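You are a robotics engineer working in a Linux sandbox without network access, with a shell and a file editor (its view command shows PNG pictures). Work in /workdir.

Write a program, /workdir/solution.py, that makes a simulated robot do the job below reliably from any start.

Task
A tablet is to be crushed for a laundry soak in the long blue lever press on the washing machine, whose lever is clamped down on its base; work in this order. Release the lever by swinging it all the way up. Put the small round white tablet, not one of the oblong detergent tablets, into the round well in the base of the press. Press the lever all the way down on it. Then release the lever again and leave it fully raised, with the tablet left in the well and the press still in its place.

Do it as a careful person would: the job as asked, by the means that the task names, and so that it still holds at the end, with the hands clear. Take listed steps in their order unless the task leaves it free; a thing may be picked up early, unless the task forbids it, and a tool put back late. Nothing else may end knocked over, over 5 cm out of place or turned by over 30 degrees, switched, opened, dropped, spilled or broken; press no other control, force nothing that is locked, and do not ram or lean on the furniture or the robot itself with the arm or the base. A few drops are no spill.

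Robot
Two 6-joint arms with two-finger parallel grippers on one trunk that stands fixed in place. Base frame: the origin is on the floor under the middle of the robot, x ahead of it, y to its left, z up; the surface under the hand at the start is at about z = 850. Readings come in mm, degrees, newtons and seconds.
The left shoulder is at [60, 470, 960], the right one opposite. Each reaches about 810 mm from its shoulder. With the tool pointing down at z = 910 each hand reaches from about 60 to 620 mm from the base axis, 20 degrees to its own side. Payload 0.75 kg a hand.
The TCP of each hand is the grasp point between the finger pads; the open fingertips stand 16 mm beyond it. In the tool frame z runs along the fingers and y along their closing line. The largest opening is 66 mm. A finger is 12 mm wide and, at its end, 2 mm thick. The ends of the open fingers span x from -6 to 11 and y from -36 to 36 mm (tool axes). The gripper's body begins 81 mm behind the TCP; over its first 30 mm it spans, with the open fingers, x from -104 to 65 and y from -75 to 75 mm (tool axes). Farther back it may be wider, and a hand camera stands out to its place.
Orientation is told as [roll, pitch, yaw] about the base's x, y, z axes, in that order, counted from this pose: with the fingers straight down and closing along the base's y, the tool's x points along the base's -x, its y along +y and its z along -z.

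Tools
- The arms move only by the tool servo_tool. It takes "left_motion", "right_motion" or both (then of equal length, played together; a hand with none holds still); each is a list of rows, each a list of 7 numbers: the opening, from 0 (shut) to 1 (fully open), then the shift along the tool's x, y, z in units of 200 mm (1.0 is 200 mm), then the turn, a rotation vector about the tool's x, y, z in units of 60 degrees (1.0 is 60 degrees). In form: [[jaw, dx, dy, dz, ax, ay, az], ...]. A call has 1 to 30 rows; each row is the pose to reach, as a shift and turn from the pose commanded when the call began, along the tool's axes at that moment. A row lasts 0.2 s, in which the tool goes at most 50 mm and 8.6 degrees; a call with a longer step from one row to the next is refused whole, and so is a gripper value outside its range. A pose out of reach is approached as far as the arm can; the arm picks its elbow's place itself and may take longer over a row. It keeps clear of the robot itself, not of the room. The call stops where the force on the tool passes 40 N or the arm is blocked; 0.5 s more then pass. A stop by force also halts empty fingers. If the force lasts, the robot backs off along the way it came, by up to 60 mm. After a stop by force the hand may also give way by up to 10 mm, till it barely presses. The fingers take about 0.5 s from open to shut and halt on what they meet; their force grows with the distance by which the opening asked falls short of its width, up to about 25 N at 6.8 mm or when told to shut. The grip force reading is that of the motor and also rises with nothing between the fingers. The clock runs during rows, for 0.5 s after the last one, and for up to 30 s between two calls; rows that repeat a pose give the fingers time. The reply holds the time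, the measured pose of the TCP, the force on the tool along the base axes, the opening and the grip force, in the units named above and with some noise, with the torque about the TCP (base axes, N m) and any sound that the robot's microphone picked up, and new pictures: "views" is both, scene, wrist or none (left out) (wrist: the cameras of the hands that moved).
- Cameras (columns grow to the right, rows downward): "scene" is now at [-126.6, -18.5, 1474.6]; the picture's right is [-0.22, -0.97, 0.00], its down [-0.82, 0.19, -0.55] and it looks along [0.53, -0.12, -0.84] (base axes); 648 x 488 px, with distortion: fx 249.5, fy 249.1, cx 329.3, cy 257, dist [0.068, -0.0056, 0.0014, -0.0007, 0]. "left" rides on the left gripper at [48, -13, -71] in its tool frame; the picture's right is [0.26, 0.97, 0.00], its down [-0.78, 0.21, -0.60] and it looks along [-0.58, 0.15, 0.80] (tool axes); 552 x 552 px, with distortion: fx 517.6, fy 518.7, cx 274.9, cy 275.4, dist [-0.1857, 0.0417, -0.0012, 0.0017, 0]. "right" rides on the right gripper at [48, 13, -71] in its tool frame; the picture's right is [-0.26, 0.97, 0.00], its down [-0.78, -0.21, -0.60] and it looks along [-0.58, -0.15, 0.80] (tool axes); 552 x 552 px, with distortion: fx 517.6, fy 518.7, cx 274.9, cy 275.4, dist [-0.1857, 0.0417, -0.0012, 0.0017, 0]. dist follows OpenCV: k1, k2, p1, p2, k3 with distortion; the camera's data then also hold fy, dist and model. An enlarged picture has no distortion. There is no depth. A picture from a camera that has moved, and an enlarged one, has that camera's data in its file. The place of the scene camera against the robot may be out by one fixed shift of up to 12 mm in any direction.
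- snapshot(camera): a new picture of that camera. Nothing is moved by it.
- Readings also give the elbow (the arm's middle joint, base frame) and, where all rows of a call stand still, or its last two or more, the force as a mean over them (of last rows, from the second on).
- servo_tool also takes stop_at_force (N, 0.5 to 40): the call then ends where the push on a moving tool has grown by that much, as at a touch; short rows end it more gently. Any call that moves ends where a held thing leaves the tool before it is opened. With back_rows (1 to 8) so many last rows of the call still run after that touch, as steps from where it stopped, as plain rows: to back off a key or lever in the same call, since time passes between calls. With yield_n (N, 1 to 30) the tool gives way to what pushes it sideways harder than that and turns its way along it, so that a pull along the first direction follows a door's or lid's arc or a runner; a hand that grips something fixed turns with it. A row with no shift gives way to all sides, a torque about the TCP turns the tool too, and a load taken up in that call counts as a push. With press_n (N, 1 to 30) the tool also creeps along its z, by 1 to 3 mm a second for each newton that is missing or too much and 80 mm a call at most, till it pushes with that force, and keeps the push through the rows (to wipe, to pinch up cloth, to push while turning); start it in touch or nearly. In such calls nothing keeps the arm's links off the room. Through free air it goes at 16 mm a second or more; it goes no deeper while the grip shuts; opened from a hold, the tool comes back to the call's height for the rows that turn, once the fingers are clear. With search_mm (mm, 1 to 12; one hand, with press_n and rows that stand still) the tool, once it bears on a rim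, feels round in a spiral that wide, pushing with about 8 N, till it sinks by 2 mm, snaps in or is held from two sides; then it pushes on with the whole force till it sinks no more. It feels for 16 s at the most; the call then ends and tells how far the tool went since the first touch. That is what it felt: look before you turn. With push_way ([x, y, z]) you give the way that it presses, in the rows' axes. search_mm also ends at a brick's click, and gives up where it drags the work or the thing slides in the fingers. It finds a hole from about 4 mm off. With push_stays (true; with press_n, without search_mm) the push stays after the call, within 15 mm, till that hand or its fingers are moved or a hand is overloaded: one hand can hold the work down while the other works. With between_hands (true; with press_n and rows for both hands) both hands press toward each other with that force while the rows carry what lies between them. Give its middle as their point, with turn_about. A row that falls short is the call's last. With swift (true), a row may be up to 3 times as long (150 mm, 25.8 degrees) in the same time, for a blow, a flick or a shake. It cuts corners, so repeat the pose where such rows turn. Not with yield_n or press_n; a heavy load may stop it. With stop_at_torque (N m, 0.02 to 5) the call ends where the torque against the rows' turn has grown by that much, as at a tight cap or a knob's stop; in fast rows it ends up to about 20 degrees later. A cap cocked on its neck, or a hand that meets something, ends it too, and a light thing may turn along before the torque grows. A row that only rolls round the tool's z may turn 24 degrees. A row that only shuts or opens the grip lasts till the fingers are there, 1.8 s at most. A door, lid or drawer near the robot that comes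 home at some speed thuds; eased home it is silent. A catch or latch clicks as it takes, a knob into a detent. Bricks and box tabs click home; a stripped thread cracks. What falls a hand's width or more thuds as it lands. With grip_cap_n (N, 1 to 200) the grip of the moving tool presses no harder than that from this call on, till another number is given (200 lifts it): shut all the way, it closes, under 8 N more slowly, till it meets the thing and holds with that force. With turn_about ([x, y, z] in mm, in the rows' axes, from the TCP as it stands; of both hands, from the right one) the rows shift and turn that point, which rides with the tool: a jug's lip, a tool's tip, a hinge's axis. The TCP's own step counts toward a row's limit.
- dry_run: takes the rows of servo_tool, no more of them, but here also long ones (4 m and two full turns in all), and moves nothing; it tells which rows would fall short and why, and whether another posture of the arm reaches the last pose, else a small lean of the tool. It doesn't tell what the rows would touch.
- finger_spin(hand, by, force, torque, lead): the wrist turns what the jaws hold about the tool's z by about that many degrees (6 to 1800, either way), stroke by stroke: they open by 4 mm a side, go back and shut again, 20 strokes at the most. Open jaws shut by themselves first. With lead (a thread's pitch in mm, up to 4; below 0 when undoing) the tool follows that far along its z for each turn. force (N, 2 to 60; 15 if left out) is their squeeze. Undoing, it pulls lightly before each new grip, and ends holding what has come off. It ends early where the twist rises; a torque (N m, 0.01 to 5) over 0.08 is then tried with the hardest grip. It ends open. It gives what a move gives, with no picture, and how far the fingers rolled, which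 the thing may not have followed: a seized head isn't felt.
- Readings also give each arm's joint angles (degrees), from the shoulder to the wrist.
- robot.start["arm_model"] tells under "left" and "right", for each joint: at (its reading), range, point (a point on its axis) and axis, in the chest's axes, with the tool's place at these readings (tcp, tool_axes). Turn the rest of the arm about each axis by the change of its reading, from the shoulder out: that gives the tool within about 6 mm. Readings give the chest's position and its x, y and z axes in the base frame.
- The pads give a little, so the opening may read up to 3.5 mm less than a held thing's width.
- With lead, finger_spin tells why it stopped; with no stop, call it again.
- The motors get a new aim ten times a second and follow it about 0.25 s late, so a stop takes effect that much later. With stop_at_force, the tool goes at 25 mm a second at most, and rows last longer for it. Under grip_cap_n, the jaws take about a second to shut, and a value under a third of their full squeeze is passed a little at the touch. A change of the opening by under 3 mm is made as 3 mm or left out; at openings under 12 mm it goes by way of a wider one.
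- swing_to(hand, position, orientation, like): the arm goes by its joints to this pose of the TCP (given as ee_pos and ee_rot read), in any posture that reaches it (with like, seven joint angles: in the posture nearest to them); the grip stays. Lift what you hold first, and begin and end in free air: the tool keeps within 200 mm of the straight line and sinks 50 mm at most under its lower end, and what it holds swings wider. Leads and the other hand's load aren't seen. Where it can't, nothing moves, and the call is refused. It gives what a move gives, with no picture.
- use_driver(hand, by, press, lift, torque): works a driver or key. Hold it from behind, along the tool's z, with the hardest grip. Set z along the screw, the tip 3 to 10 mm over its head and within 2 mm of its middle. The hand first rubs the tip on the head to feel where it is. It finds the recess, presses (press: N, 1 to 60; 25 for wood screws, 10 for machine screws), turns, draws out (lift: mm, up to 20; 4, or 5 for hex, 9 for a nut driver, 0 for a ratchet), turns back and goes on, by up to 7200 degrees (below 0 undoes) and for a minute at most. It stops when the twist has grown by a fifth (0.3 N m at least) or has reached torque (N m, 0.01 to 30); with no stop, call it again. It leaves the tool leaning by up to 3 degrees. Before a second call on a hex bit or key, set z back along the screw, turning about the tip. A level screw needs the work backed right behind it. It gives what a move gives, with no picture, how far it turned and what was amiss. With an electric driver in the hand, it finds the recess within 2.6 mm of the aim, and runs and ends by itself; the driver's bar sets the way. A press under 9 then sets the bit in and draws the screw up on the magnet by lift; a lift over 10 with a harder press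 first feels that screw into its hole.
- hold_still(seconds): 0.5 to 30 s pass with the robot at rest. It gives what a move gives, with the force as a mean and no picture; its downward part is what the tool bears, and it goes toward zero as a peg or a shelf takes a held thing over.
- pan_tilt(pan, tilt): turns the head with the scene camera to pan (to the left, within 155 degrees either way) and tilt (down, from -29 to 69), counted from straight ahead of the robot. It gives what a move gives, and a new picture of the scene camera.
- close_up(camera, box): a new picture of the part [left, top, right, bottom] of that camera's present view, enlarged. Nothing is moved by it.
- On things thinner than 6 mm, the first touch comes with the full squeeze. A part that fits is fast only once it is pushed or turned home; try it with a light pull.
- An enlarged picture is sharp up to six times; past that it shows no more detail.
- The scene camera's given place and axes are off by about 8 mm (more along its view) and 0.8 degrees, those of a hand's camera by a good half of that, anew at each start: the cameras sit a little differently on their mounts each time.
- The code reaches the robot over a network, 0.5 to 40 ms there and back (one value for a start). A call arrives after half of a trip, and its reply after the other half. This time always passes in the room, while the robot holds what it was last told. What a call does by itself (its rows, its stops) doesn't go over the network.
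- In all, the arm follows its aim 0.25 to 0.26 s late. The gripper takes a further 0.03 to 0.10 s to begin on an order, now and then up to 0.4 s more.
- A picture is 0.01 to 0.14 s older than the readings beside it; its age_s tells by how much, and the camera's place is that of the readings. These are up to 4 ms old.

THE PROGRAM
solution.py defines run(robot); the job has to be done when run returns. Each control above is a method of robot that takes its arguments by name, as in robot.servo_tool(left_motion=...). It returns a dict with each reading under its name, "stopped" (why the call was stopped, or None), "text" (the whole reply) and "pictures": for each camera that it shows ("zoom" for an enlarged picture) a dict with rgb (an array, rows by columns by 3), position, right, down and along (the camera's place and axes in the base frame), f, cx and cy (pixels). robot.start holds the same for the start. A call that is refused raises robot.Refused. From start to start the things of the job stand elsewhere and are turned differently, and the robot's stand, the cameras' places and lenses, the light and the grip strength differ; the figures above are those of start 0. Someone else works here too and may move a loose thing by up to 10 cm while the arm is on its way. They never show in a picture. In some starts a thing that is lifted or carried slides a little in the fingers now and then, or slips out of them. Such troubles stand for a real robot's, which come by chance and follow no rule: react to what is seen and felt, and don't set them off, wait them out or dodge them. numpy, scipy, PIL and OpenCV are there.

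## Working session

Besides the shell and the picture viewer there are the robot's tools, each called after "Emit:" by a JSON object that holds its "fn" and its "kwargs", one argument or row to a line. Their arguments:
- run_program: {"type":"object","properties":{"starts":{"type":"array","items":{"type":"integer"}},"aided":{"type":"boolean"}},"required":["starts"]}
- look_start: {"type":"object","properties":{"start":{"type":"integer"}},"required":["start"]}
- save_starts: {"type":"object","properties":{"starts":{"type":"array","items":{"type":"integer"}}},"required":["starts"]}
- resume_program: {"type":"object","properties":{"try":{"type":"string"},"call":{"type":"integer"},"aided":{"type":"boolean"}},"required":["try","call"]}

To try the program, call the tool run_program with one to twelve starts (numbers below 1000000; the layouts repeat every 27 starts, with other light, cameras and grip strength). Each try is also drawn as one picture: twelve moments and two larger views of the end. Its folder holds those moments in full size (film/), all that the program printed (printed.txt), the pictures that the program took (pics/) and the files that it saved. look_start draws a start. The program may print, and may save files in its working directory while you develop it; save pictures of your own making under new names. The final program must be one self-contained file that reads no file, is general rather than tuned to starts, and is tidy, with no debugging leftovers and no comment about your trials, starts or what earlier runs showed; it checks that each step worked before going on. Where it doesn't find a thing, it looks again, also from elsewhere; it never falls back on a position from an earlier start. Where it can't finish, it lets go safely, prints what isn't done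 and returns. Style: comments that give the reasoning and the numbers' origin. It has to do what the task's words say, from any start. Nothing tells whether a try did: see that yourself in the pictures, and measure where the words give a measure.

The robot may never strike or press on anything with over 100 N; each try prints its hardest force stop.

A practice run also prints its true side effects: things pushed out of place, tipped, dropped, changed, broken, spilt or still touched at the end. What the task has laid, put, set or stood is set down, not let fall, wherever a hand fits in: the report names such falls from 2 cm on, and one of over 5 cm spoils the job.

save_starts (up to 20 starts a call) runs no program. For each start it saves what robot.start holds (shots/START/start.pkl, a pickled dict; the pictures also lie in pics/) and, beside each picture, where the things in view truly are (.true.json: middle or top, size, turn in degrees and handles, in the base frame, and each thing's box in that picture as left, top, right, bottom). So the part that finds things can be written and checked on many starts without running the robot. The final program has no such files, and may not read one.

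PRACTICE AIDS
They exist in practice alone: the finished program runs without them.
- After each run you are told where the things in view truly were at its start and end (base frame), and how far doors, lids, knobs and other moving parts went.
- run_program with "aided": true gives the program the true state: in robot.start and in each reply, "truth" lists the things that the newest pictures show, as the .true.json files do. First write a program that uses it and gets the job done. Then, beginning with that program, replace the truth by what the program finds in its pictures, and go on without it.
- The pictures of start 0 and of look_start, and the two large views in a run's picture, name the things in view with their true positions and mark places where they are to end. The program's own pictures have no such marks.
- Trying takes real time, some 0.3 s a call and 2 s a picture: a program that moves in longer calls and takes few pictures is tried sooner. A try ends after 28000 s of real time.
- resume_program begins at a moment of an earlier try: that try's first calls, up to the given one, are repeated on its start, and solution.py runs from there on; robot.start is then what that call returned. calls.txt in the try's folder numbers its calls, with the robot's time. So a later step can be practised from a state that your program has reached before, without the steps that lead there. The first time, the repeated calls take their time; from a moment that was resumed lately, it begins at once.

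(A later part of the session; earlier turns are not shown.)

```bash
cd /workdir/dev; cat p4_lever.py
```

```text
# ------------------------------------------------------------------ the lever
# The press weighs 4 N and stands loose on a slippery top, and its hinge takes
# 2 to 4 N m. So the left hand pins the base while one open finger of the right
# hand takes the lever's end round.

BASE_TOP, BASE_FRONT = 11.0, -100.0
RESTING = 10.0                              # newtons with which the base is pinned between strokes
TABLE_SHARE = 4.0                           # newtons of a level push that the machine's top takes
FINGER_FRICTION = 0.57                      # level push that the fingertip holds, for each newton of pinning
SAFE_READING = 35.0                         # newtons; the robot stops at 40, and friction moves the reading by 3
# Where the base is pinned (x, y, heading of the hand): beside the lever, far from the end that the press would
# tip over. That is the hinge's end when the lever is lifted, and the front when it is pulled from upright.
AT_FRONT, AT_HINGE = (-52, 21, -94), (50, 28, -70)
# High up the lever is pushed partly to the left. From this angle on, there is room to pin the base on its right.
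ACROSS, ROOM_ACROSS = (-48, -19, -83), 51.0
PIN_TILT = 43.0                             # any more, and the gripper's body would touch the machine
LEVER_LENGTH, LEVER_MIDDLE, LEVER_HALF = 190.0, 1.0, 5.2    # its mid-plane lies 1 mm over the hinge
END_RADIUS = 177.0                          # where the fingertip meets it
WAYPOINTS = {1: (38, 55, 78), -1: (72, 38)}     # the wrist alone takes the fingertip through 35 degrees at most
STEP = {1: 7.0, -1: 40.0}                   # degrees a call: few going up, where the base may slide
PAN_TORQUE = 10000.0                        # N mm; asked for more, the arm's first joint stalls
RUN_UP = 21.0                               # from here the lever goes down in small steps
OVER_TABLET, PAST_TABLET = 14.5, 6.5        # the ram meets a tablet at 8 to 14 degrees, by its place in the well
NUDGE, TOUCH = 0.4, 0.8                     # degrees of aim, and of trailing it: about 3 and 6 N on the tablet
FRICTION_RANGE = (1500, 4700)               # N mm; more would take the push past the robot's 40 N
GIVE = 0.47                                 # degrees by which the lever trails its aim for each newton missing
FROM_FRONT = np.array([[0, 0, 1.0], [-1, 0, 0], [0, -1, 0]])    # level, one finger over the other, camera to the right
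# The fingertip that works: the lower one pushes from the front, the far one pulls from the side.
WORKING_TIP = {1: np.array([2.7, FULL_OPEN / 2, 16]), -1: HEEL + [0, FULL_OPEN / 2, 0]}


class Hold:
    """The left hand pins the base for the length of a `with` block.

    Its jaws close level, so that it bears on the edge of its pads: they have
    three times the friction of a finger's back.
    """

    def __init__(self, world, spot):
        self.world, self.hand, self.spot = world, world.left, spot
        self.pinned = None                  # the joints as the fingertip bears on the base
        self.limit = world.pinning          # most newtons with which it does so
        self.way_out = []

    def __enter__(self):
        try:
            self.pin()
            self.recentre()
        except Slip:
            self.let_go()
            raise
        return self

    def __exit__(self, failure, *_):
        try:
            if failure is None:
                self.recentre()
                self.world.left_astray = self.world.astray
        finally:
            self.let_go()

    def pose(self, back=0.0, up=0.0):
        x, y, heading = self.spot
        rot = self.world.frame()[1] @ leaning(PIN_TILT, heading)
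        return self.world.place([x, y, BASE_TOP + up]) - rot @ (HEEL + [0, 0, back]), rot

    def fingertip(self):
        position, rot = self.hand.pose
        return position + rot @ HEEL

    def pressing(self, newtons, against=np.zeros(3)):
        """The command with which the hand stays put, presses down this hard, and meets a push on the press."""
        level = against * [1, 1, 0]
        back = -unit(level) * np.clip(np.linalg.norm(level) - TABLE_SHARE, 0, FINGER_FRICTION * newtons)
        down, back = (self.hand.strain(self.pinned, force, HEEL) for force in (-newtons * UP, back))
        # The elbow is stiff enough unaided, and its share would bring the force reading near the limit.
        return self.pinned + SAG + down + back * [1, 1, 0, 1, 1, 1]

    def meet(self, pushes, moves):
        """Play the other hand's moves and pin the base against its pushes. False if the robot stopped the call."""
        world, hand, tip = self.world, self.hand, self.fingertip()
        # The lever is 1.3 times as far from the tipping edge as the fingertip.
        newtons = [min(RESTING + 1.3 * np.linalg.norm(push), self.limit) for push in pushes]
        undisturbed = play({**moves, hand: list(map(self.pressing, newtons, pushes))})
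        moved = self.fingertip() - tip
        world.state[:2] += moved[:2]        # the press goes with the fingertip
        check(np.linalg.norm(moved) < 15 and abs(moved[2]) < 6, "the hold on the base gave way")
        if not undisturbed:
            if "left hand" in hand.reply["stopped"]:
                world.pinning = max(world.pinning - 2, 24)
            self.rest()
        elif newtons[-1] == self.limit:
            self.limit = np.clip(self.limit + 0.5 * (SAFE_READING - np.linalg.norm(hand.force)), 24, 37)
        return undisturbed

    def rest(self, newtons=RESTING):
        self.pinned = self.hand.q
        self.hand.send([self.pressing(newtons)] * 2)

    def pin(self):
        world, hand = self.world, self.hand
        position, rot = self.pose(back=80)
        self.way_out = [position, position + [0, 80, 60]]
        hand.opening = FULL_OPEN            # shut, the fingers fill the picture
        check(hand.travel(hand.posture_for(self.way_out[-1], rot)), "the way to the base is blocked")
        for back in (80, 42):
            check(hand.go(*self.pose(back)), "the way to the base is blocked")
            world.look(hand)
        hand.jaws(0, rows=2)
        world.left_astray, self.pinned = None, hand.q
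        self.bear_down()

    def step_to(self, spot):
        self.rest(0)
        check(self.hand.go(self.hand.pose[0] + 7 * UP), "the way to the base is blocked")
        self.spot = spot
        self.bear_down()

    def bear_down(self):
        hand = self.hand
        check(hand.go(*self.pose(back=8), step=10), "the way to the base is blocked")
        hand.settle(*self.pose(back=8), within=1.2)
        check(hand.go(*self.pose(up=-2), step=4), "the base was met too early")
        self.rest()
        self.rest()
        say('pin',self.world.local(self.fingertip()))
        # The looks leave the height of a stretched arm up to 6 mm out, mostly too low.
        check(-9 < self.fingertip()[2] - TOP_Z - BASE_TOP < 7, "the fingertip isn't on the base")

    def recentre(self):
        """The base creeps under the fingertip in a stroke. Slide it back to its place, if it is 5 mm off."""
        world, hand = self.world, self.hand
        way = np.r_[-world.astray, 0]
        if self.pinned is None or np.linalg.norm(way) < 5:
            return
        tip = self.fingertip()
        goal = hand.joints_for(hand.pose[0] + way, hand.pose[1])[0]
        lag = SAG + np.clip(4 * (goal - hand.q), -DRAG, DRAG)
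        force = -RESTING * UP + 2.5 * unit(way)
        commands = np.linspace(hand.q, goal, 3 + int(np.linalg.norm(way) / 5))[1:] + lag + hand.strain(goal, force, HEEL)
        undisturbed = hand.send([*commands, commands[-1]])
        self.rest()
        world.state[:2] += (self.fingertip() - tip)[:2]
        world.loosen(3, 2)
        say('drag',way[:2],(self.fingertip() - tip),tru(world))
        check(undisturbed, "the press wouldn't slide")

    def watch(self):
        """A hard push makes the base slide away under the fingertip. Its front end, in the hand's picture, tells how far."""
        world, hand = self.world, self.hand
        picture = world.robot.snapshot(camera="left")["pictures"]["left"]
        blue = (blueness(picture["rgb"]) > 40) & (hand.finger_mask(picture["rgb"].shape[:2]) == 0)
        check(blue.sum() > 2000, "the base isn't under the fingertip")
        top = hand.camera(picture).on_level(np.argwhere(blue)[::5, ::-1], self.fingertip()[2] - 2)
        slid = np.percentile(world.local(top)[:, 0], 0.1) - BASE_FRONT
        world.state[:2] += slid * world.frame()[1][:2, 0]
        say(f'   slid {slid:.1f} tip {world.local(self.fingertip())} P{world.state[:3]} lim {self.limit:.1f}')

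    @property
    def secure(self):
        """Whether the fingertip is still 25 mm from the base's front end, and the press within 25 mm of its place."""
        return self.world.local(self.fingertip())[0] > BASE_FRONT + 25 and np.linalg.norm(self.world.astray) < 25

    def let_go(self):
        hand = self.hand
        with suppress(Slip):
            if self.pinned is not None:
                self.rest(0)
                position, rot = hand.pose
                hand.go(position - 15 * rot[:, 2])
            for position in self.way_out:
                hand.go(position)
        self.pinned, self.way_out = None, []


class LeverWork:
    """The right hand works the lever, upward (way 1) or downward (way -1), for the length of a `with` block."""

    def __init__(self, hold, way):
        self.hold, self.way = hold, way
        self.world, self.hand, self.tip = hold.world, hold.world.right, WORKING_TIP[way]
        self.aimed, self.lag = None, None   # where a stroke has the joints, and their friction

    def __enter__(self):
        """Bring the hand along its fingers toward the lever, looking at the press on the way."""
        world, hand = self.world, self.hand
        # From the front, the camera sees enough of the press only from where the lowered lever is taken.
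        low = 0.0 if self.way > 0 and world.angle > 15 else None
        check(hand.travel(hand.posture_for(*self.stance(100, low))), "the way to the lever is blocked")
        world.look(hand, angle_spread=3)
        try:
            check(hand.go(*self.stance(40, low)), "the way to the lever is blocked")
            world.look(hand, angle_spread=2)
            if low is not None:
                check(hand.go(*self.stance(100, low)) and hand.go(*self.stance(100)), "the way to the lever is blocked")
            check(hand.go(*self.stance(25)), "the way to the lever is blocked")
        except Slip:
            self.leave()
            raise
        return self

    def __exit__(self, failure, *_):
        if failure:
            self.hand.send([self.hand.q + SAG] * 2)         # unloaded first
        self.leave()
        if not failure:
            self.world.side_look()

    def leave(self):
        """Draw the fingers away from the lever: upward when they lie on it, else back along themselves."""
        position, rot = self.hand.pose
        with suppress(Slip):
            if self.way < 0 and self.world.angle < 20:
                self.hand.go(position + 40 * UP)
            else:
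                self.hand.go(position - 35 * rot[:, 2])
                self.hand.go(position - 80 * rot[:, 2] + 30 * UP)

    def contact(self, angle, rot, gap=0.0):
        """Where the fingertip is with the lever at this angle; off its face, if the lever's end rests on the finger."""
        if self.way > 0:
            slope = np.degrees(np.arcsin(-rot[2, 2]))
            gap += (LEVER_LENGTH - END_RADIUS) * np.tan(np.radians(max(slope - angle, 0)))
        # A little to the left of the middle, since the base is held on its left.
        return self.world.place(HINGE + turn(y=angle) @ [-END_RADIUS, 5, LEVER_MIDDLE - self.way * (LEVER_HALF + gap)])

    def stance(self, back=0.0, angle=None):
        """The hand's pose before a stroke, or so far back from it."""
        angle = self.world.angle if angle is None else angle
        if self.way > 0:
            # Low down, a flatter hand would meet the robot's own table; high up, a steeper one is out of reach.
            dip = np.interp(angle, [0, 40, 72], [np.interp(self.world.state[0], [385, 430], [34, 28]), 25, 10])
            # Pointing to the left keeps the elbow bent at a far press; stretched, its friction reads as 40 N and more.
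            distance = np.linalg.norm((self.world.place(HINGE) - self.hand.shoulder)[:2])
            heading = np.interp(distance, [640, 730], [6, 20]) * np.interp(angle, [15, 38], [0, 1])
            rot, gap = turn(z=heading) @ turn(y=dip) @ FROM_FRONT, 4 + angle / 25
        else:
            rot, gap = leaning(np.interp(angle, [0, 38, 100], [40, 76, 92]), np.interp(angle, [38, 72, 100], [110, 90, 85])), 8
        return self.contact(angle, rot, gap) - rot @ (self.tip + [0, 0, back]) + 0.4 * max(back - 25, 0) * UP, rot

    def push(self, angle):
        """The force that moves the lever at this angle."""
        axes = self.world.frame()[1] @ turn(y=angle)
        # Leaning on the hinge keeps a pulled press from tipping.
        inward = np.interp(angle, [0, 30], [0.25, 0] if self.way > 0 else [0, 0.5])
        force = axes @ [inward, 0, self.way] * self.world.friction / END_RADIUS
        if self.way < 0:
            return force
        # A share along the hinge's axis turns the force toward the arm's line, which spares its first joint.
        reach = self.world.place(HINGE) - END_RADIUS * axes[:, 0] - self.hand.shoulder
        torque = np.cross(reach, force)[2]
        excess = torque - np.clip(torque, -PAN_TORQUE, PAN_TORQUE)
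        return force - axes[:, 1] * np.clip(excess / np.cross(reach, axes[:, 1])[2], -8, 8)

    def felt_angle(self):
        """The lever's angle by the fingertip that bears on it."""
        position, rot = self.hand.pose
        x, _, z = self.world.local(position + rot @ self.tip) - HINGE
        return np.degrees(np.arctan2(z, -x) - np.arcsin((LEVER_MIDDLE - self.way * LEVER_HALF) / np.hypot(x, z)))

    def commands(self, angles, loads):
        """Joint commands that take the fingertip through these angles with these shares of the push."""
        hand, level = self.hand, self.world.frame()[1][:, 1] if self.way > 0 else UP
        for angle, load in zip(angles, loads):
            rot = hand.forward(self.aimed + hand.offset)[1]
            ahead = hand.pivot(self.aimed, self.tip, self.contact(angle, rot, gap=4 * (load == 0)), level)
            self.lag = np.clip(self.lag + 10 * (ahead - self.aimed), -DRAG, DRAG) * [1, 0, 0, 1, 1, 1]
            self.aimed = ahead
            yield ahead + SAG + self.lag + hand.strain(ahead, load * self.push(angle), self.tip)

    def drive(self, angles, loads):
        """One call of a stroke, with the base pinned to match if it is held. False if the robot stopped it."""
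        world, hand, hold = self.world, self.hand, self.hold
        commands = list(self.commands(angles, loads))
        if hold.pinned is None:
            undisturbed = hand.send(commands)
        else:
            undisturbed = hold.meet([load * self.push(angle) for angle, load in zip(angles, loads)], {hand: commands})
            if self.way > 0 and angles[-1] > 35 and loads[-1]:      # lower down, the push has little level share
                hold.watch()
        if loads[-1] >= 1:
            world.angle = np.clip(self.felt_angle(), 0, LEVER_TRAVEL)
            say(f'>{angles[-1]:.1f} felt {self.felt_angle():.2f} f{world.friction:.0f} F{np.linalg.norm(hand.force):.0f},{np.linalg.norm(hold.hand.force):.0f}',tru(world),heard(hand))
        return undisturbed

    def stroke(self, aim):
        """Set the fingertip to the lever, take up the force and move it to `aim`."""
        world, hand = self.world, self.hand
        check(hand.go(*self.stance(), step=10), "the fingers met the lever")
        hand.settle(*self.stance(), within=1.5, tries=3)
        self.aimed, self.lag = hand.q, hand.command - hand.q - SAG
        if self.hold.pinned is not None:
            self.hold.pinned = self.hold.hand.q
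        angles = np.linspace(world.angle, aim, int(abs(aim - world.angle) / 4.5) + 2)
        world.loosen(5, 2)
        return self.drive([world.angle, world.angle, *angles], [0.2, 0.6, *np.ones(len(angles))])

    def ease_off(self):
        self.drive([self.world.angle] * 2, [0.4, 0])

    def swing(self, goal):
        """Stroke by stroke to `goal`. False if one is cut short, which calls for a new look and a new hold."""
        world, way = self.world, self.way
        for end in [w for w in WAYPOINTS[way] if way * world.angle + 4 < way * w < way * goal] + [goal]:
            if way > 0 and world.angle > ROOM_ACROSS and self.hold.spot != ACROSS:
                self.hold.step_to(ACROSS)
            followed = self.follow(end)
            self.ease_off()
            if not followed:
                return False
        return True

    def follow(self, end):
        """One stroke, step by step. By how much the lever trails its aim tells the hinge's friction."""
        world = self.world
        aims = np.linspace(world.angle, end, int(abs(end - world.angle) / STEP[self.way]) + 2)[1:]
        for aim in aims:
            if not (self.stroke(aim) if aim == aims[0] else self.drive([aim] * 2, [1, 1])):
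                return False
            trail = self.way * (aim - world.angle)
            if aim < LEVER_TRAVEL - 3:
                world.friction = np.clip(world.friction + 0.6 * trail / GIVE * END_RADIUS, *FRICTION_RANGE)
            if abs(trail) > 6 or not self.hold.secure:
                return False
        return True

    def nudge(self, aim):
        """Move the aim a little; returns by how much the lever then trails it."""
        check(self.drive([aim] * 2, [1, 1]), "the stroke was stopped")
        return self.world.angle - aim

    def meet_tablet(self):
        """Lower the lever till the ram just touches the tablet: forced while the base is pinned, it splinters."""
        world = self.world
        aim = world.angle + 1
        check(self.stroke(aim), "the stroke was stopped")
        trails = [world.angle - aim]
        while world.angle > OVER_TABLET:
            aim -= 1
            trails.append(self.nudge(aim))
            check(trails[-1] < 6, "the lever doesn't go on")
        free = np.median(trails[-4:])                       # with nothing under the ram
        while world.angle > PAST_TABLET:
            aim -= NUDGE
            if self.nudge(aim) > free + TOUCH:
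                world.tablet_met = True
                break
        say('touch',round(free,2),round(world.friction),tru(world),trutab(world))
        self.ease_off()

    def bear_down(self):
        """Press the lever toward its stop, and 4 N beyond its friction there, as far as the force reading allows."""
        world = self.world
        undisturbed = self.stroke(world.angle)
        aims = np.linspace(world.angle, 0, int(world.angle / 1.5) + 2)[1:]
        for aim, more in [*zip(aims, 0 * aims), (0, 2), (0, 4)]:
            if undisturbed and np.linalg.norm(self.hand.force) < SAFE_READING:
                undisturbed = self.drive([aim] * 2, [1 + more * END_RADIUS / world.friction] * 2)
        world.tablet_met |= world.angle > 3
        say('bore',round(world.angle,1),tru(world),trutab(world))
        # Off the lever again, with room for it to spring back by 3 degrees.
        self.drive([world.angle, world.angle + 3, world.angle + 6], [0.4, 0, 0])
        world.angle = np.clip(world.angle + 4, 0, OVER_TABLET)

    def crush(self):
        """Press hard, with the base let go: so flat a lever neither tips the press nor squeezes it away.

        The tablet crumbles as the load comes off, and then the lever goes all the way down.
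        """
        self.hold.let_go()
        self.bear_down()
        self.world.robot.hold_still(seconds=3)
        say('  off',tru(self.world),trutab(self.world))
        self.bear_down()
```

```bash
cd /workdir/dev; cat p6_main.py; cat p0_head.py; cat dbg.py
```

```text
# ------------------------------------------------------------------ the job

STEPS = ("release the lever", "put the tablet into the well", "press the lever all the way down on it", "release the lever again")
SURE = 1.2                                  # degrees to which the side view tells the lever's angle


def release(world):
    for _ in range(8):
        before = world.angle
        with Hold(world, ACROSS if before > ROOM_ACROSS else AT_FRONT) as hold, LeverWork(hold, 1) as work:
            work.swing(LEVER_TRAVEL + 3)                    # aimed past the stop, so that the lever is pushed against it
        # At its stop, the side view reads 101; a little less will do if one more push didn't change it.
        if world.angle > LEVER_TRAVEL + 0.3 or min(before, world.angle) > LEVER_TRAVEL - SURE:
            return world.left.park()
    raise Trouble("the lever doesn't go all the way up")


def press_down(world):
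    for _ in range(8):
        if world.angle > OVER_TABLET:
            with Hold(world, AT_HINGE) as hold, LeverWork(hold, -1) as work:
                if world.angle < RUN_UP + 4 or work.swing(RUN_UP):
                    hold.recentre()
                    work.meet_tablet()
                    work.crush()
        else:
            with LeverWork(Hold(world, AT_HINGE), -1) as work:
                work.crush()
        say('DOWN',round(world.angle,1),tru(world))
        if world.angle < SURE:
            return world.left.park()
    raise Trouble("the lever doesn't go all the way down")


def do_job(world, done):
    """The steps in their order; each is added to `done` once it has been seen to hold."""
    tablet = TabletWork(world)
    world.left.calibrate()
    world.right.calibrate()
    world.start_over()
    world.set_home()
    for _ in range(3):
        mark(world)
        world.persist(release, world)
        done.add(STEPS[0])
        mark(world)
        world.persist(tablet.load)
        done.add(STEPS[1])
        mark(world)
        world.persist(press_down, world)
        if world.tablet_met:
            break
        done.clear()                        # the ram met nothing, so the tablet has been moved meanwhile
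    else:
        raise Trouble("the ram doesn't meet the tablet")
    done.add(STEPS[2])
    mark(world)
    world.persist(release, world)
    done.add(STEPS[3])
    mark(world)
    if world.persist(tablet.uncrushed):
        done.discard(STEPS[2])
        raise Trouble("the tablet hasn't crumbled")


def run(robot):
    robot=Counted(robot)
    world, done = World(robot), set()
    try:
        do_job(world, done)
        print("Done: the tablet lies crushed in the well, and the lever is fully raised.")
    except (Trouble, Slip, robot.Refused) as trouble:       # each step lets go on its way out
        print(f"Stopped, as {trouble}. Not done: {'; '.join(s for s in STEPS if s not in done) or 'the last look into the well'}.")
    for arm in (world.right, world.left):
        with suppress(Slip):
            arm.park()
"""Crush a tablet in the lever press: release the lever, load the well, press, release again.

The press is found by fitting a model of its edges to the pictures, which also
corrects the arms' own readings. The left hand pins the loose base whenever the
right hand works the lever, and the right hand carries the tablet. Every step is
checked by eye or by feel; after a slip the hands let go, and it is tried anew.
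"""



import pickle
from PIL import Image
np.set_printoptions(precision=1,suppress=True,linewidth=200)
CNT=[0];NOTES=[];KEPT=[0]
def note(*a):NOTES.append(a)
_upd=World.update
def _update(self,picture,arm=None,view=None,angle_spread=1.0):
    CNT[0]+=1;NOTES.clear()
    rec=dict(picture=picture,side=arm and arm.side,q=arm and arm.q,width=arm and arm.width,mount=arm and (arm.mount.position,arm.mount.axes),view=view,spread=angle_spread,state=self.state.copy(),cov=self.covariance.copy(),angle=self.angle)
    ok=_upd(self,picture,arm,view,angle_spread)
    q,(cam,ang),edges,fit,z=max(NOTES,key=lambda n:n[0])
    im=cam.picture['rgb'].copy()
    pts=np.vstack([contour(cam.position,press_parts(ang),edges.marks)[0],edges.rim])
    for (u,v),f,e in zip(cam.project(pts),fit,edges.expected):
        if abs(u)<3000 and abs(v)<3000: cv2.circle(im,(round(u),round(v)),2,(0,255,0) if f else (255,0,0) if e else (255,255,0),-1)
    tag=view[0] if view else 'S'
    Image.fromarray(im).save(f'fit_{CNT[0]:02d}_{tag}.jpg',quality=85)
    if q<.65:
        pickle.dump(rec,open(f'look_{CNT[0]:02d}.pkl','wb'))
        say(f'  {CNT[0]}{tag}{"" if ok else " BAD"} q{q:.2f} z{z@z:.0f} a{ang:.1f} {self.state[:3]}')
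    return ok
World.update=_update
def tru(W):
    if 'truth' not in W.robot.start:return ''
    T=W.robot.snapshot(camera='scene')['truth']
    return ' '.join(f"L{t['now']}" if 'now' in t else f"P{t['centre'][0]:.0f},{t['centre'][1]:.0f}/{t['yaw']+90:.0f}{'/T'+str(t['tilt']) if t['tilt'] else ''}" for t in T if t['name'] in('pill crusher','crusher lever') and 'centre' in t)
class Counted:
    def __init__(s,r,n=0): s.__dict__.update(r=r,n=n,start=r.start,Refused=r.Refused)
    def __getattr__(s,k):
        if k.startswith('__'):raise AttributeError(k)
        f=getattr(s.r,k)
        def g(**a):
            out=f(**a);s.n+=1;return out
        return g
def _plain(o):
    d={k:v for k,v in o.__dict__.items() if k not in('robot','left','right','reply','mount','other')}
    if 'mount' in o.__dict__:d['mount']=dict(o.mount.__dict__)
    return d
def mark(W):
    if not isinstance(W.robot,Counted):return
    n=W.robot.n
    pickle.dump(dict(W=_plain(W),arms={a.side:_plain(a) for a in(W.left,W.right)}),open(f'state_{n}.pkl','wb'))
    say(f'[{n}]',end=' ')
def load_state(robot,run,n):
    d=pickle.load(open(f'/workdir/runs/{run}/state_{n}.pkl','rb'));robot=Counted(robot,n)
    W=World.__new__(World);W.__dict__.update(d['W']);W.robot=robot
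    for s in d['arms']:
        a=Arm.__new__(Arm);a.__dict__.update(d['arms'][s]);a.robot=robot;a.reply=robot.start
        m=Camera.__new__(Camera);m.__dict__.update(a.mount);a.mount=m;setattr(W,s,a)
    W.left.other,W.right.other=W.right,W.left
    return W
def keep(camera,*a):
    KEPT[0]+=1;pickle.dump((camera.picture,camera.position,camera.axes,a),open(f'tab_{KEPT[0]:02d}.pkl','wb'));Image.fromarray(camera.picture['rgb']).save(f'tab_{KEPT[0]:02d}.jpg',quality=90)
def trutab(W):
    if 'truth' not in W.robot.start:return ''
    for c in('right','scene'):
        for t in W.robot.snapshot(camera=c)['truth']:
            if t['name']=='tablet':return f"T{t['centre']}/{t['tilt']}"
    return 'T?'
_print=print
def say(*a,**k):
    with open('log.txt','a') as f:_print(*a,file=f,**k)
def print(*a,**k):say(*a,**k);_print(*a,**k)
def heard(a):return ' '.join(l for l in a.reply['text'].split('\n') if 'heard' in l)
```

```bash
cd /workdir/dev; cat p1_geo.py p2_arm.py
```

```text
from contextlib import suppress
from itertools import product

import cv2
import numpy as np
from scipy.linalg import block_diag
from scipy.ndimage import gaussian_filter, map_coordinates, shift
from scipy.optimize import least_squares

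# ------------------------------------------------------------------ geometry
# Millimetres and degrees throughout. A pose is (position, rotation matrix).

UP = np.array([0.0, 0.0, 1.0])
TOOL_DOWN = np.diag([-1.0, 1.0, -1.0])      # the tool's axes at roll = pitch = yaw = 0
TOP_Z = 850.0                               # top of the washing machine


class Trouble(Exception):
    """A step that can't be finished; the text says what isn't done."""


class Slip(Exception):
    """Something didn't go as planned; letting go, looking again and starting over may mend it."""


def check(condition, complaint):
    if not condition:
        raise Slip(complaint)


def turn(x=0.0, y=0.0, z=0.0):
    """Rotation matrix of a rotation vector."""
    return cv2.Rodrigues(np.radians([x, y, z]))[0]


def rotvec(rot):
    return np.degrees(cv2.Rodrigues(np.ascontiguousarray(rot))[0].ravel())


def unit(v):
    return v / np.maximum(np.linalg.norm(v, axis=-1, keepdims=True), 1e-9)


def from_rpy(rpy):
    return turn(z=rpy[2]) @ turn(y=rpy[1]) @ turn(x=rpy[0]) @ TOOL_DOWN


def to_rpy(rot):
    m = rot @ TOOL_DOWN
    return np.degrees([np.arctan2(m[2, 1], m[2, 2]), -np.arcsin(m[2, 0]), np.arctan2(m[1, 0], m[0, 0])])


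def leaning(tilt, heading):
    """Tool axes with the fingers `tilt` off straight down, pointing toward `heading`.

    The jaws close level and the camera is on the upper side, from where it
    looks down past the fingertips at the work.
    """
    return turn(z=heading) @ turn(y=-tilt) @ TOOL_DOWN @ turn(z=180)


class Camera:
    """A picture with its lens and a pose (columns of `axes`: right, down, along)."""

    def __init__(self, picture, position=None, axes=None):
        self.picture = picture
        self.position = np.array(picture["position"], float) if position is None else position
        self.axes = np.column_stack([picture[k] for k in ("right", "down", "along")]) if axes is None else axes
        self.focal = np.array([picture["f"], picture.get("fy", picture["f"])], float)
        self.centre = np.array([picture["cx"], picture["cy"]], float)
        self.dist = np.array(picture.get("dist", np.zeros(5)), float)

    def nudged(self, error, about=None):
        """The camera shifted by error[:3] and turned by error[3:] about a point (its own place)."""
        about = self.position if about is None else about
        rot = turn(*error[3:])
        return Camera(self.picture, about + rot @ (self.position - about) + error[:3], rot @ self.axes)

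    def within(self, origin, rot):
        """The same camera, told in the frame that has this pose."""
        return Camera(self.picture, (self.position - origin) @ rot, rot.T @ self.axes)

    def project(self, points):
        local = (np.atleast_2d(points) - self.position) @ self.axes
        x, y = (local[:, :2] / np.maximum(local[:, 2:], 1.0)).T
        k1, k2, p1, p2, k3 = self.dist
        r2 = x * x + y * y
        k = 1 + r2 * (k1 + r2 * (k2 + r2 * k3))
        bent = np.column_stack([x * k + 2 * p1 * x * y + p2 * (r2 + 2 * x * x),
                                y * k + p1 * (r2 + 2 * y * y) + 2 * p2 * x * y])
        return bent * self.focal + self.centre

    def on_level(self, pixels, z):
        """The points at height z that these pixels show."""
        bent = (np.atleast_2d(pixels).astype(float) - self.centre) / self.focal
        flat = cv2.undistortPoints(bent[:, None], np.eye(3), self.dist)[:, 0]
        rays = np.column_stack([flat, np.ones(len(flat))]) @ self.axes.T
        return self.position + rays * ((z - self.position[2]) / np.minimum(rays[:, 2:], -1e-3))


def sample(image, pixels, outside=np.nan):
    return map_coordinates(image, [pixels[..., 1], pixels[..., 0]], order=1, cval=outside)


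def find_steps(image, pixels, normals, reach, least, allowed):
    """Seek along each normal, within `reach` pixels, the steepest rise of `image`.

    allowed(before, after) gets the pixels 4 px either side of each candidate.
    Returns which normals met a rise of `least` per pixel, and where.
    """
    offsets = np.arange(-reach - 1, reach + 1.5)
    line = pixels[:, None] + normals[:, None] * offsets[:, None]
    slope = np.nan_to_num(np.gradient(sample(image, line), axis=1))
    side = 4 * normals[:, None]
    score = np.where(allowed(line - side, line + side), slope, 0)
    best = score[:, 1:-1].argmax(axis=1) + 1
    rows = np.arange(len(best))
    a, b, c = slope[rows, best - 1], slope[rows, best], slope[rows, best + 1]
    found = (score[rows, best] > least) & (b >= a) & (b >= c)
    peak = offsets[best] + 0.5 * (a - c) / np.minimum(a - 2 * b + c, -1e-6)
    return found, pixels + normals * peak[:, None]


# ------------------------------------------------------------------ the arms

FULL_OPEN = 66.0
# Each joint is a spring with friction. Unloaded, its command lies SAG beyond
# its reading, and DRAG farther in the direction in which it last moved
# (measured with slow staircase moves).
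SAG = np.array([0.0, -1.5, -0.15, 0.0, 0.0, 0.0])
DRAG = np.array([0.2, 1.2, 0.45, 0.2, 0.3, 0.2])
STIFFNESS = np.array([2.5, 3.4, 8.0, 0.9, 2.0, 0.26])       # N m a degree: force readings against lags
# Outline of a fingertip as the hand camera sees it: tool x, distance outward
# from the gripping face, tool z (fitted to pictures of the open hand).
FINGER_OUTLINE = np.array([[11.9, 6.7, -2.0], [7.9, 0.0, 16.0], [-2.5, 0.0, 16.0], [-6.7, 0.0, -9.0]])
HEEL = np.array([-2.5, 0.0, 16.0])          # its corner away from the camera: lowest when the hand leans
# High up and off to its own side, an arm hides nothing from the scene camera.
PARK = np.array([25.0, -10.0, 85.0, 0.0, 75.0, 40.0])


def play(moves, **options):
    """Play joint commands as rows: equally many for each arm in `moves`. False if the robot stopped the call."""
    arms = list(moves)
    path, ahead = [np.array([arm.command for arm in arms])], list(np.stack([moves[arm] for arm in arms], axis=1))
    while ahead:                            # steps are cut until each is within a row's 50 mm and 8.6 degrees
        size = np.abs(ahead[0] - path[-1]).max() / 12
        for arm, before, after in zip(arms, path[-1], ahead[0]):
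            (p0, r0), (p1, r1) = arm.forward(before), arm.forward(after)
            size = max(size, np.linalg.norm(p1 - p0) / 48, np.linalg.norm(rotvec(r1 @ r0.T)) / 8.3)
        if size > 1:
            ahead[:1] = np.linspace(path[-1], ahead[0], int(size) + 2)[1:]
        else:
            path.append(ahead.pop(0))
    for first in range(1, len(path), 30):
        chunk, motions = np.array(path[first:first + 30]), {}
        for arm, commands in zip(arms, chunk.transpose(1, 0, 2)):
            p0, r0 = arm.forward(arm.command)
            rows = [[arm.opening / FULL_OPEN, *((p - p0) @ r0 / 200), *(rotvec(r0.T @ r) / 60)]
                    for p, r in map(arm.forward, commands)]
            motions[arm.side + "_motion"] = np.array(rows).tolist()
        try:
            reply = arms[0].robot.servo_tool(**motions, **options)
        except arms[0].robot.Refused as refusal:
            raise Slip(f"a move was refused ({refusal})")
        for arm, command in zip(arms, chunk[-1]):
            arm.command = command
        for arm in (arms[0], arms[0].other):
            arm.read(reply)
            if reply["stopped"]:            # a stop resets the commands of both arms, moving or not
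                arm.command = arm.q + SAG
        if reply["stopped"]:
            say(reply["stopped"][:75])
            return False
    return True


class Arm:
    """One arm, driven in joint space so that its friction can be allowed for.

    `offset` is the estimate of true minus read joint angles; the poses given
    to and returned by this class are true ones.
    """

    JOINTS = [0, 1, 3, 4, 5, 6]             # the third of the seven readings is a dummy

    def __init__(self, robot, side):
        self.robot, self.side, self.other = robot, side, None
        self.sign = 1 if side == "left" else -1
        model = robot.start["arm_model"][side]
        chest = np.array(robot.start["chest axes"]).T
        origin = np.array(robot.start["chest position"])
        self.at = np.array(model["at"])[self.JOINTS]
        self.limits = np.array(model["range"])[self.JOINTS].T + [[4], [-4]]
        self.points = np.array(model["point"])[self.JOINTS] @ chest.T + origin
        self.axes = unit(np.array(model["axis"])[self.JOINTS] @ chest.T)
        self.tcp = chest @ model["tcp"] + origin
        u, _, vt = np.linalg.svd(chest @ np.array(model["tool_axes"]).T)
        self.tool = u @ vt
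        self.shoulder = self.points[1]
        self.offset = np.zeros(6)
        self.opening = FULL_OPEN
        self.read(robot.start)
        self.command = self.q + SAG
        self.mount = Camera(robot.start["pictures"][side]).within(*self.forward(self.q))

    def read(self, reply):
        """Take in a reply. The tool's pose is told more finely than the joints, so they are refined by it."""
        self.reply = reply
        rough = np.array(reply[self.side + "_joint angles"])[self.JOINTS]
        told = np.array(reply[self.side + "_ee_pos"]), from_rpy(reply[self.side + "_ee_rot"])
        self.q = self.inverse(*told, rough, bounded=False)[0]
        self.width = reply[self.side + "_gripper_width"]
        self.force = np.array(reply[self.side + "_wrist_force"], float)
        self.torque = np.array(reply[self.side + "_wrist_torque"], float)

    def forward(self, q, jacobian=False):
        rot, shift, axes, points = np.eye(3), np.zeros(3), [], []
        for axis, point, angle in zip(self.axes, self.points, q - self.at):
            axes.append(rot @ axis)
            points.append(rot @ point + shift)
            rot = rot @ turn(*(axis * angle))
            shift = points[-1] - rot @ point
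        tcp = rot @ self.tcp + shift
        if not jacobian:
            return tcp, rot @ self.tool
        return tcp, rot @ self.tool, np.hstack([np.radians(np.cross(axes, tcp - np.array(points))), axes]).T

    def inverse(self, position, rot, q, bounded=True):
        """Joint angles near q for a pose, and by how much they miss it (a degree counts as 2 mm)."""
        weight = np.array([1, 1, 1, 2, 2, 2.0])
        for _ in range(40):
            now, now_rot, jac = self.forward(q, jacobian=True)
            miss = np.r_[position - now, rotvec(rot @ now_rot.T)] * weight
            jac = jac * weight[:, None]
            step = np.linalg.solve(jac.T @ jac + 0.02 * np.eye(6), jac.T @ miss)
            if np.abs(step).max() < 0.005:
                break
            q = q + step * min(1, 15 / np.abs(step).max())
            if bounded:
                q = np.clip(q, *self.limits)
        return q, np.linalg.norm(miss)

    def joints_for(self, position, rot, near=None):
        """Joint readings at which the tool truly has this pose, and the miss."""
        q, miss = self.inverse(np.asarray(position, float), rot, (self.q if near is None else near) + self.offset)
        return q - self.offset, miss

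    def pivot(self, q, point, position, edge):
        """Joint readings near q that put a point of the tool at a position, its jaws' faces along `edge`.

        Shoulder and elbow stay as they are, until the wrist is nearly straight. Their
        friction is ten times that of the other joints, and shows in the force reading.
        """
        q, rested = q + self.offset, [1, 2] if q[4] > 25 else [4]
        for _ in range(12):
            tcp, rot, jac = self.forward(q, jacobian=True)
            spin = np.radians(jac[3:].T)
            jac = np.column_stack([jac[:3].T + np.cross(spin, rot @ point), 100 * np.cross(spin, rot[:, 1]) @ edge]).T
            jac[:, rested] = 0
            miss = np.r_[position - tcp - rot @ point, -100 * rot[:, 1] @ edge]
            q = np.clip(q + np.linalg.solve(jac.T @ jac + 0.01 * np.eye(6), jac.T @ miss), *self.limits)
        check(np.linalg.norm(miss) < 3, "the lever is out of reach")
        return q - self.offset

    def posture_for(self, position, rot):
        """Joint readings for a pose far from the present one; the wrist roll may lie anywhere between its stops."""
        way = position - self.shoulder
        pan = np.degrees(np.arctan2(-self.sign * way[1], way[0]))
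        found = [self.joints_for(position, rot, np.array([pan, 30, 70, forearm, 60, roll]))
                 for forearm, roll in product((-70, 0, 70), (-120, 0, 120))]
        q, miss = min(found, key=lambda f: f[1] + 10 * (f[0][4] < 0))       # one wrist branch throughout
        check(miss < 6, f"the {self.side} hand can't reach {np.round(position)}")
        return q

    @property
    def pose(self):
        return self.forward(self.q + self.offset)

    def camera(self, picture, offset=None):
        position, rot = self.forward(self.q + (self.offset if offset is None else offset))
        return Camera(picture, position + rot @ self.mount.position, rot @ self.mount.axes)

    def snapshot(self):
        """A picture with fresh readings beside it, since the joints creep at rest."""
        self.send([self.command], views="wrist")
        return self.reply["pictures"][self.side]

    def send(self, commands, **options):
        return play({self: commands}, **options)

    def strain(self, q, force, at=(0, 0, 0), torque=0):
        """How far the commands must lie beyond the joints for a point of the tool to push and twist (N mm) so hard."""
        _, rot, jac = self.forward(q + self.offset, jacobian=True)
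        return (np.degrees(jac[:3]).T @ force + jac[3:].T @ (np.cross(rot @ at, force) + torque)) / 1000 / STIFFNESS

    def follow(self, poses, **options):
        """Pass through true poses, one a row, each joint led by the lag that its direction of travel needs."""
        path = [self.q]
        for position, rot in poses:
            q, miss = self.joints_for(position, rot, path[-1])
            check(miss < 6, f"the {self.side} hand can't reach {np.round(position)}")
            path.append(q)
        return self.track(path[1:], **options)

    def travel(self, goal, **options):
        """Straight move in joint space, some degrees a row."""
        rows = int((np.abs(goal - self.q) / [3, 3, 4, 6, 6, 8]).max()) + 1
        return self.track(np.linspace(self.q, goal, rows + 1)[1:], **options)

    def track(self, path, **options):
        q, lag, commands = self.q, self.command - self.q, []
        for ahead in path:
            # A tenth of the dead zone's travel is enough to call it a reversal.
            lag = np.clip(lag + 10 * (ahead - q), SAG - DRAG, SAG + DRAG)
            commands.append(ahead + lag)
            q = ahead
        return self.send(commands + commands[-1:], **options)

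    def go(self, position, rot=None, step=20.0, **options):
        """Straight move, `step` mm a row."""
        p0, r0 = self.pose
        swing = np.zeros(3) if rot is None else rotvec(rot @ r0.T)
        rows = int(max(np.linalg.norm(position - p0) / step, np.linalg.norm(swing) / 5)) + 1
        return self.follow([(p0 + (position - p0) * k, turn(*(swing * k)) @ r0)
                            for k in np.arange(1, rows + 1) / rows], **options)

    def settle(self, position, rot, within=1.0, tries=6):
        """Trim the pose by the readings. A joint that must reverse gets most of its dead zone at once."""
        goal = self.joints_for(position, rot)[0]
        for _ in range(tries):
            if np.linalg.norm(self.pose[0] - position) < within:
                return True
            error, lag = goal - self.q, self.command - self.q
            way = np.sign(error) * (np.abs(error) > 0.05)
            lag = np.where(way * (lag - SAG) < 0.7 * DRAG * np.abs(way), SAG + 0.7 * DRAG * way, lag)
            lag = np.clip(lag, SAG - 1.3 * DRAG - 0.3, SAG + 1.3 * DRAG + 0.3)
            if not self.send([goal + lag] * 2):
                break
        return np.linalg.norm(self.pose[0] - position) < within

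    def jaws(self, opening, rows=4, **options):
        self.opening = float(np.clip(opening, 0, FULL_OPEN))
        return self.send([self.command] * rows, **options)

    def swing(self, q):
        """Joint move through free air. Its goal is absolute, so the commanded pose is known again after it."""
        position, rot = self.forward(q)
        try:
            self.read(self.robot.swing_to(hand=self.side, position=position.tolist(), orientation=to_rpy(rot).tolist(),
                                          like=np.insert(q, 2, 0.0).tolist()))
            self.command = q
        except self.robot.Refused:
            check(self.travel(q), f"the {self.side} arm is blocked")

    def park(self):
        self.opening = FULL_OPEN
        self.travel(PARK)
        self.swing(PARK)

    def finger_lines(self, width):
        """Points on the outline of both fingertips, and the outline's direction at them."""
        points, ways = [], []
        for side in (-1, 1):
            corners = (FINGER_OUTLINE + [0, width / 2, 0]) * [1, side, 1]
            for a, b, count in zip(corners, corners[1:], (10, 5, 10)):
                points += [a + (b - a) * t for t in np.linspace(0.15, 0.85, count)]
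                ways += [side * (b - a)] * count
        return np.array(points), np.array(ways)

    def find_mount(self, pictures):
        """Measure where the camera sits against the fingertips, from pictures of the open hand.

        The mount is off by several millimetres, more than the tablet is
        thick. The fingers are black in every picture, so the brightest of all
        shows them against something light.
        """
        bright = gaussian_filter(np.max([p["rgb"].max(axis=2) for p in pictures], axis=0).astype(float), 1)
        points, ways = self.finger_lines(self.width)
        error, spread = np.zeros(6), np.array([3.5, 3.0, 5.0, 0.3, 0.3, 0.3])
        for reach in (50, 25, 12, 6):
            camera = self.mount.nudged(error)
            pixels = camera.project(points)
            normals = unit(camera.project(points + 0.01 * ways) - pixels) @ [[0, 1], [-1, 0]]
            found, edges = find_steps(bright, pixels, normals, reach, 6,
                                      lambda a, b: (sample(bright, a) < 105) & (sample(bright, b) > 90))

            def misfit(e):
                return np.r_[((self.mount.nudged(e).project(points) - edges) * normals).sum(axis=1)[found], e / spread]

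            error = least_squares(misfit, error, loss="soft_l1", f_scale=reach / 6).x
        fitting = (np.abs(misfit(error)[:-6]) < 2).sum()
        if fitting >= 35:
            self.mount = self.mount.nudged(error)
        return fitting >= 35

    def calibrate(self):
        """Park the arm and find its camera's mount; against other backgrounds, if the first is too dark."""
        pictures = [self.robot.start["pictures"][self.side]]
        for inward in (0, 15, 30):
            self.swing(PARK + [inward, 0, 0, 0, inward, 0])
            pictures.append(self.snapshot())
            if self.find_mount(pictures):
                return
        raise Trouble(f"the {self.side} fingertips aren't to be seen")

    def finger_mask(self, shape):
        """Where the fingers cover the picture, with 6 px to spare."""
        mask = np.zeros(shape, np.uint8)
        for side in (-1, 1):
            root = [[24, 0, -40], [24, 28, -40], [-14, 0, -50], [-14, 28, -50]]
            corners = (np.vstack([FINGER_OUTLINE, root]) + [0, self.width / 2, 0]) * [1, side, 1]
            between = np.vstack([corners[[1, 2]].repeat(4, axis=0) * (1 - t) + np.tile(corners[4:], (2, 1)) * t
                                 for t in (0.3, 0.5, 0.7)])
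            pixels = self.mount.project(np.vstack([corners[:4], between]))
            cv2.fillConvexPoly(mask, cv2.convexHull(np.clip(pixels, -3000, 3000).astype(np.int32)), 1)
        return cv2.dilate(mask, np.ones((13, 13), np.uint8)).astype(float)
```

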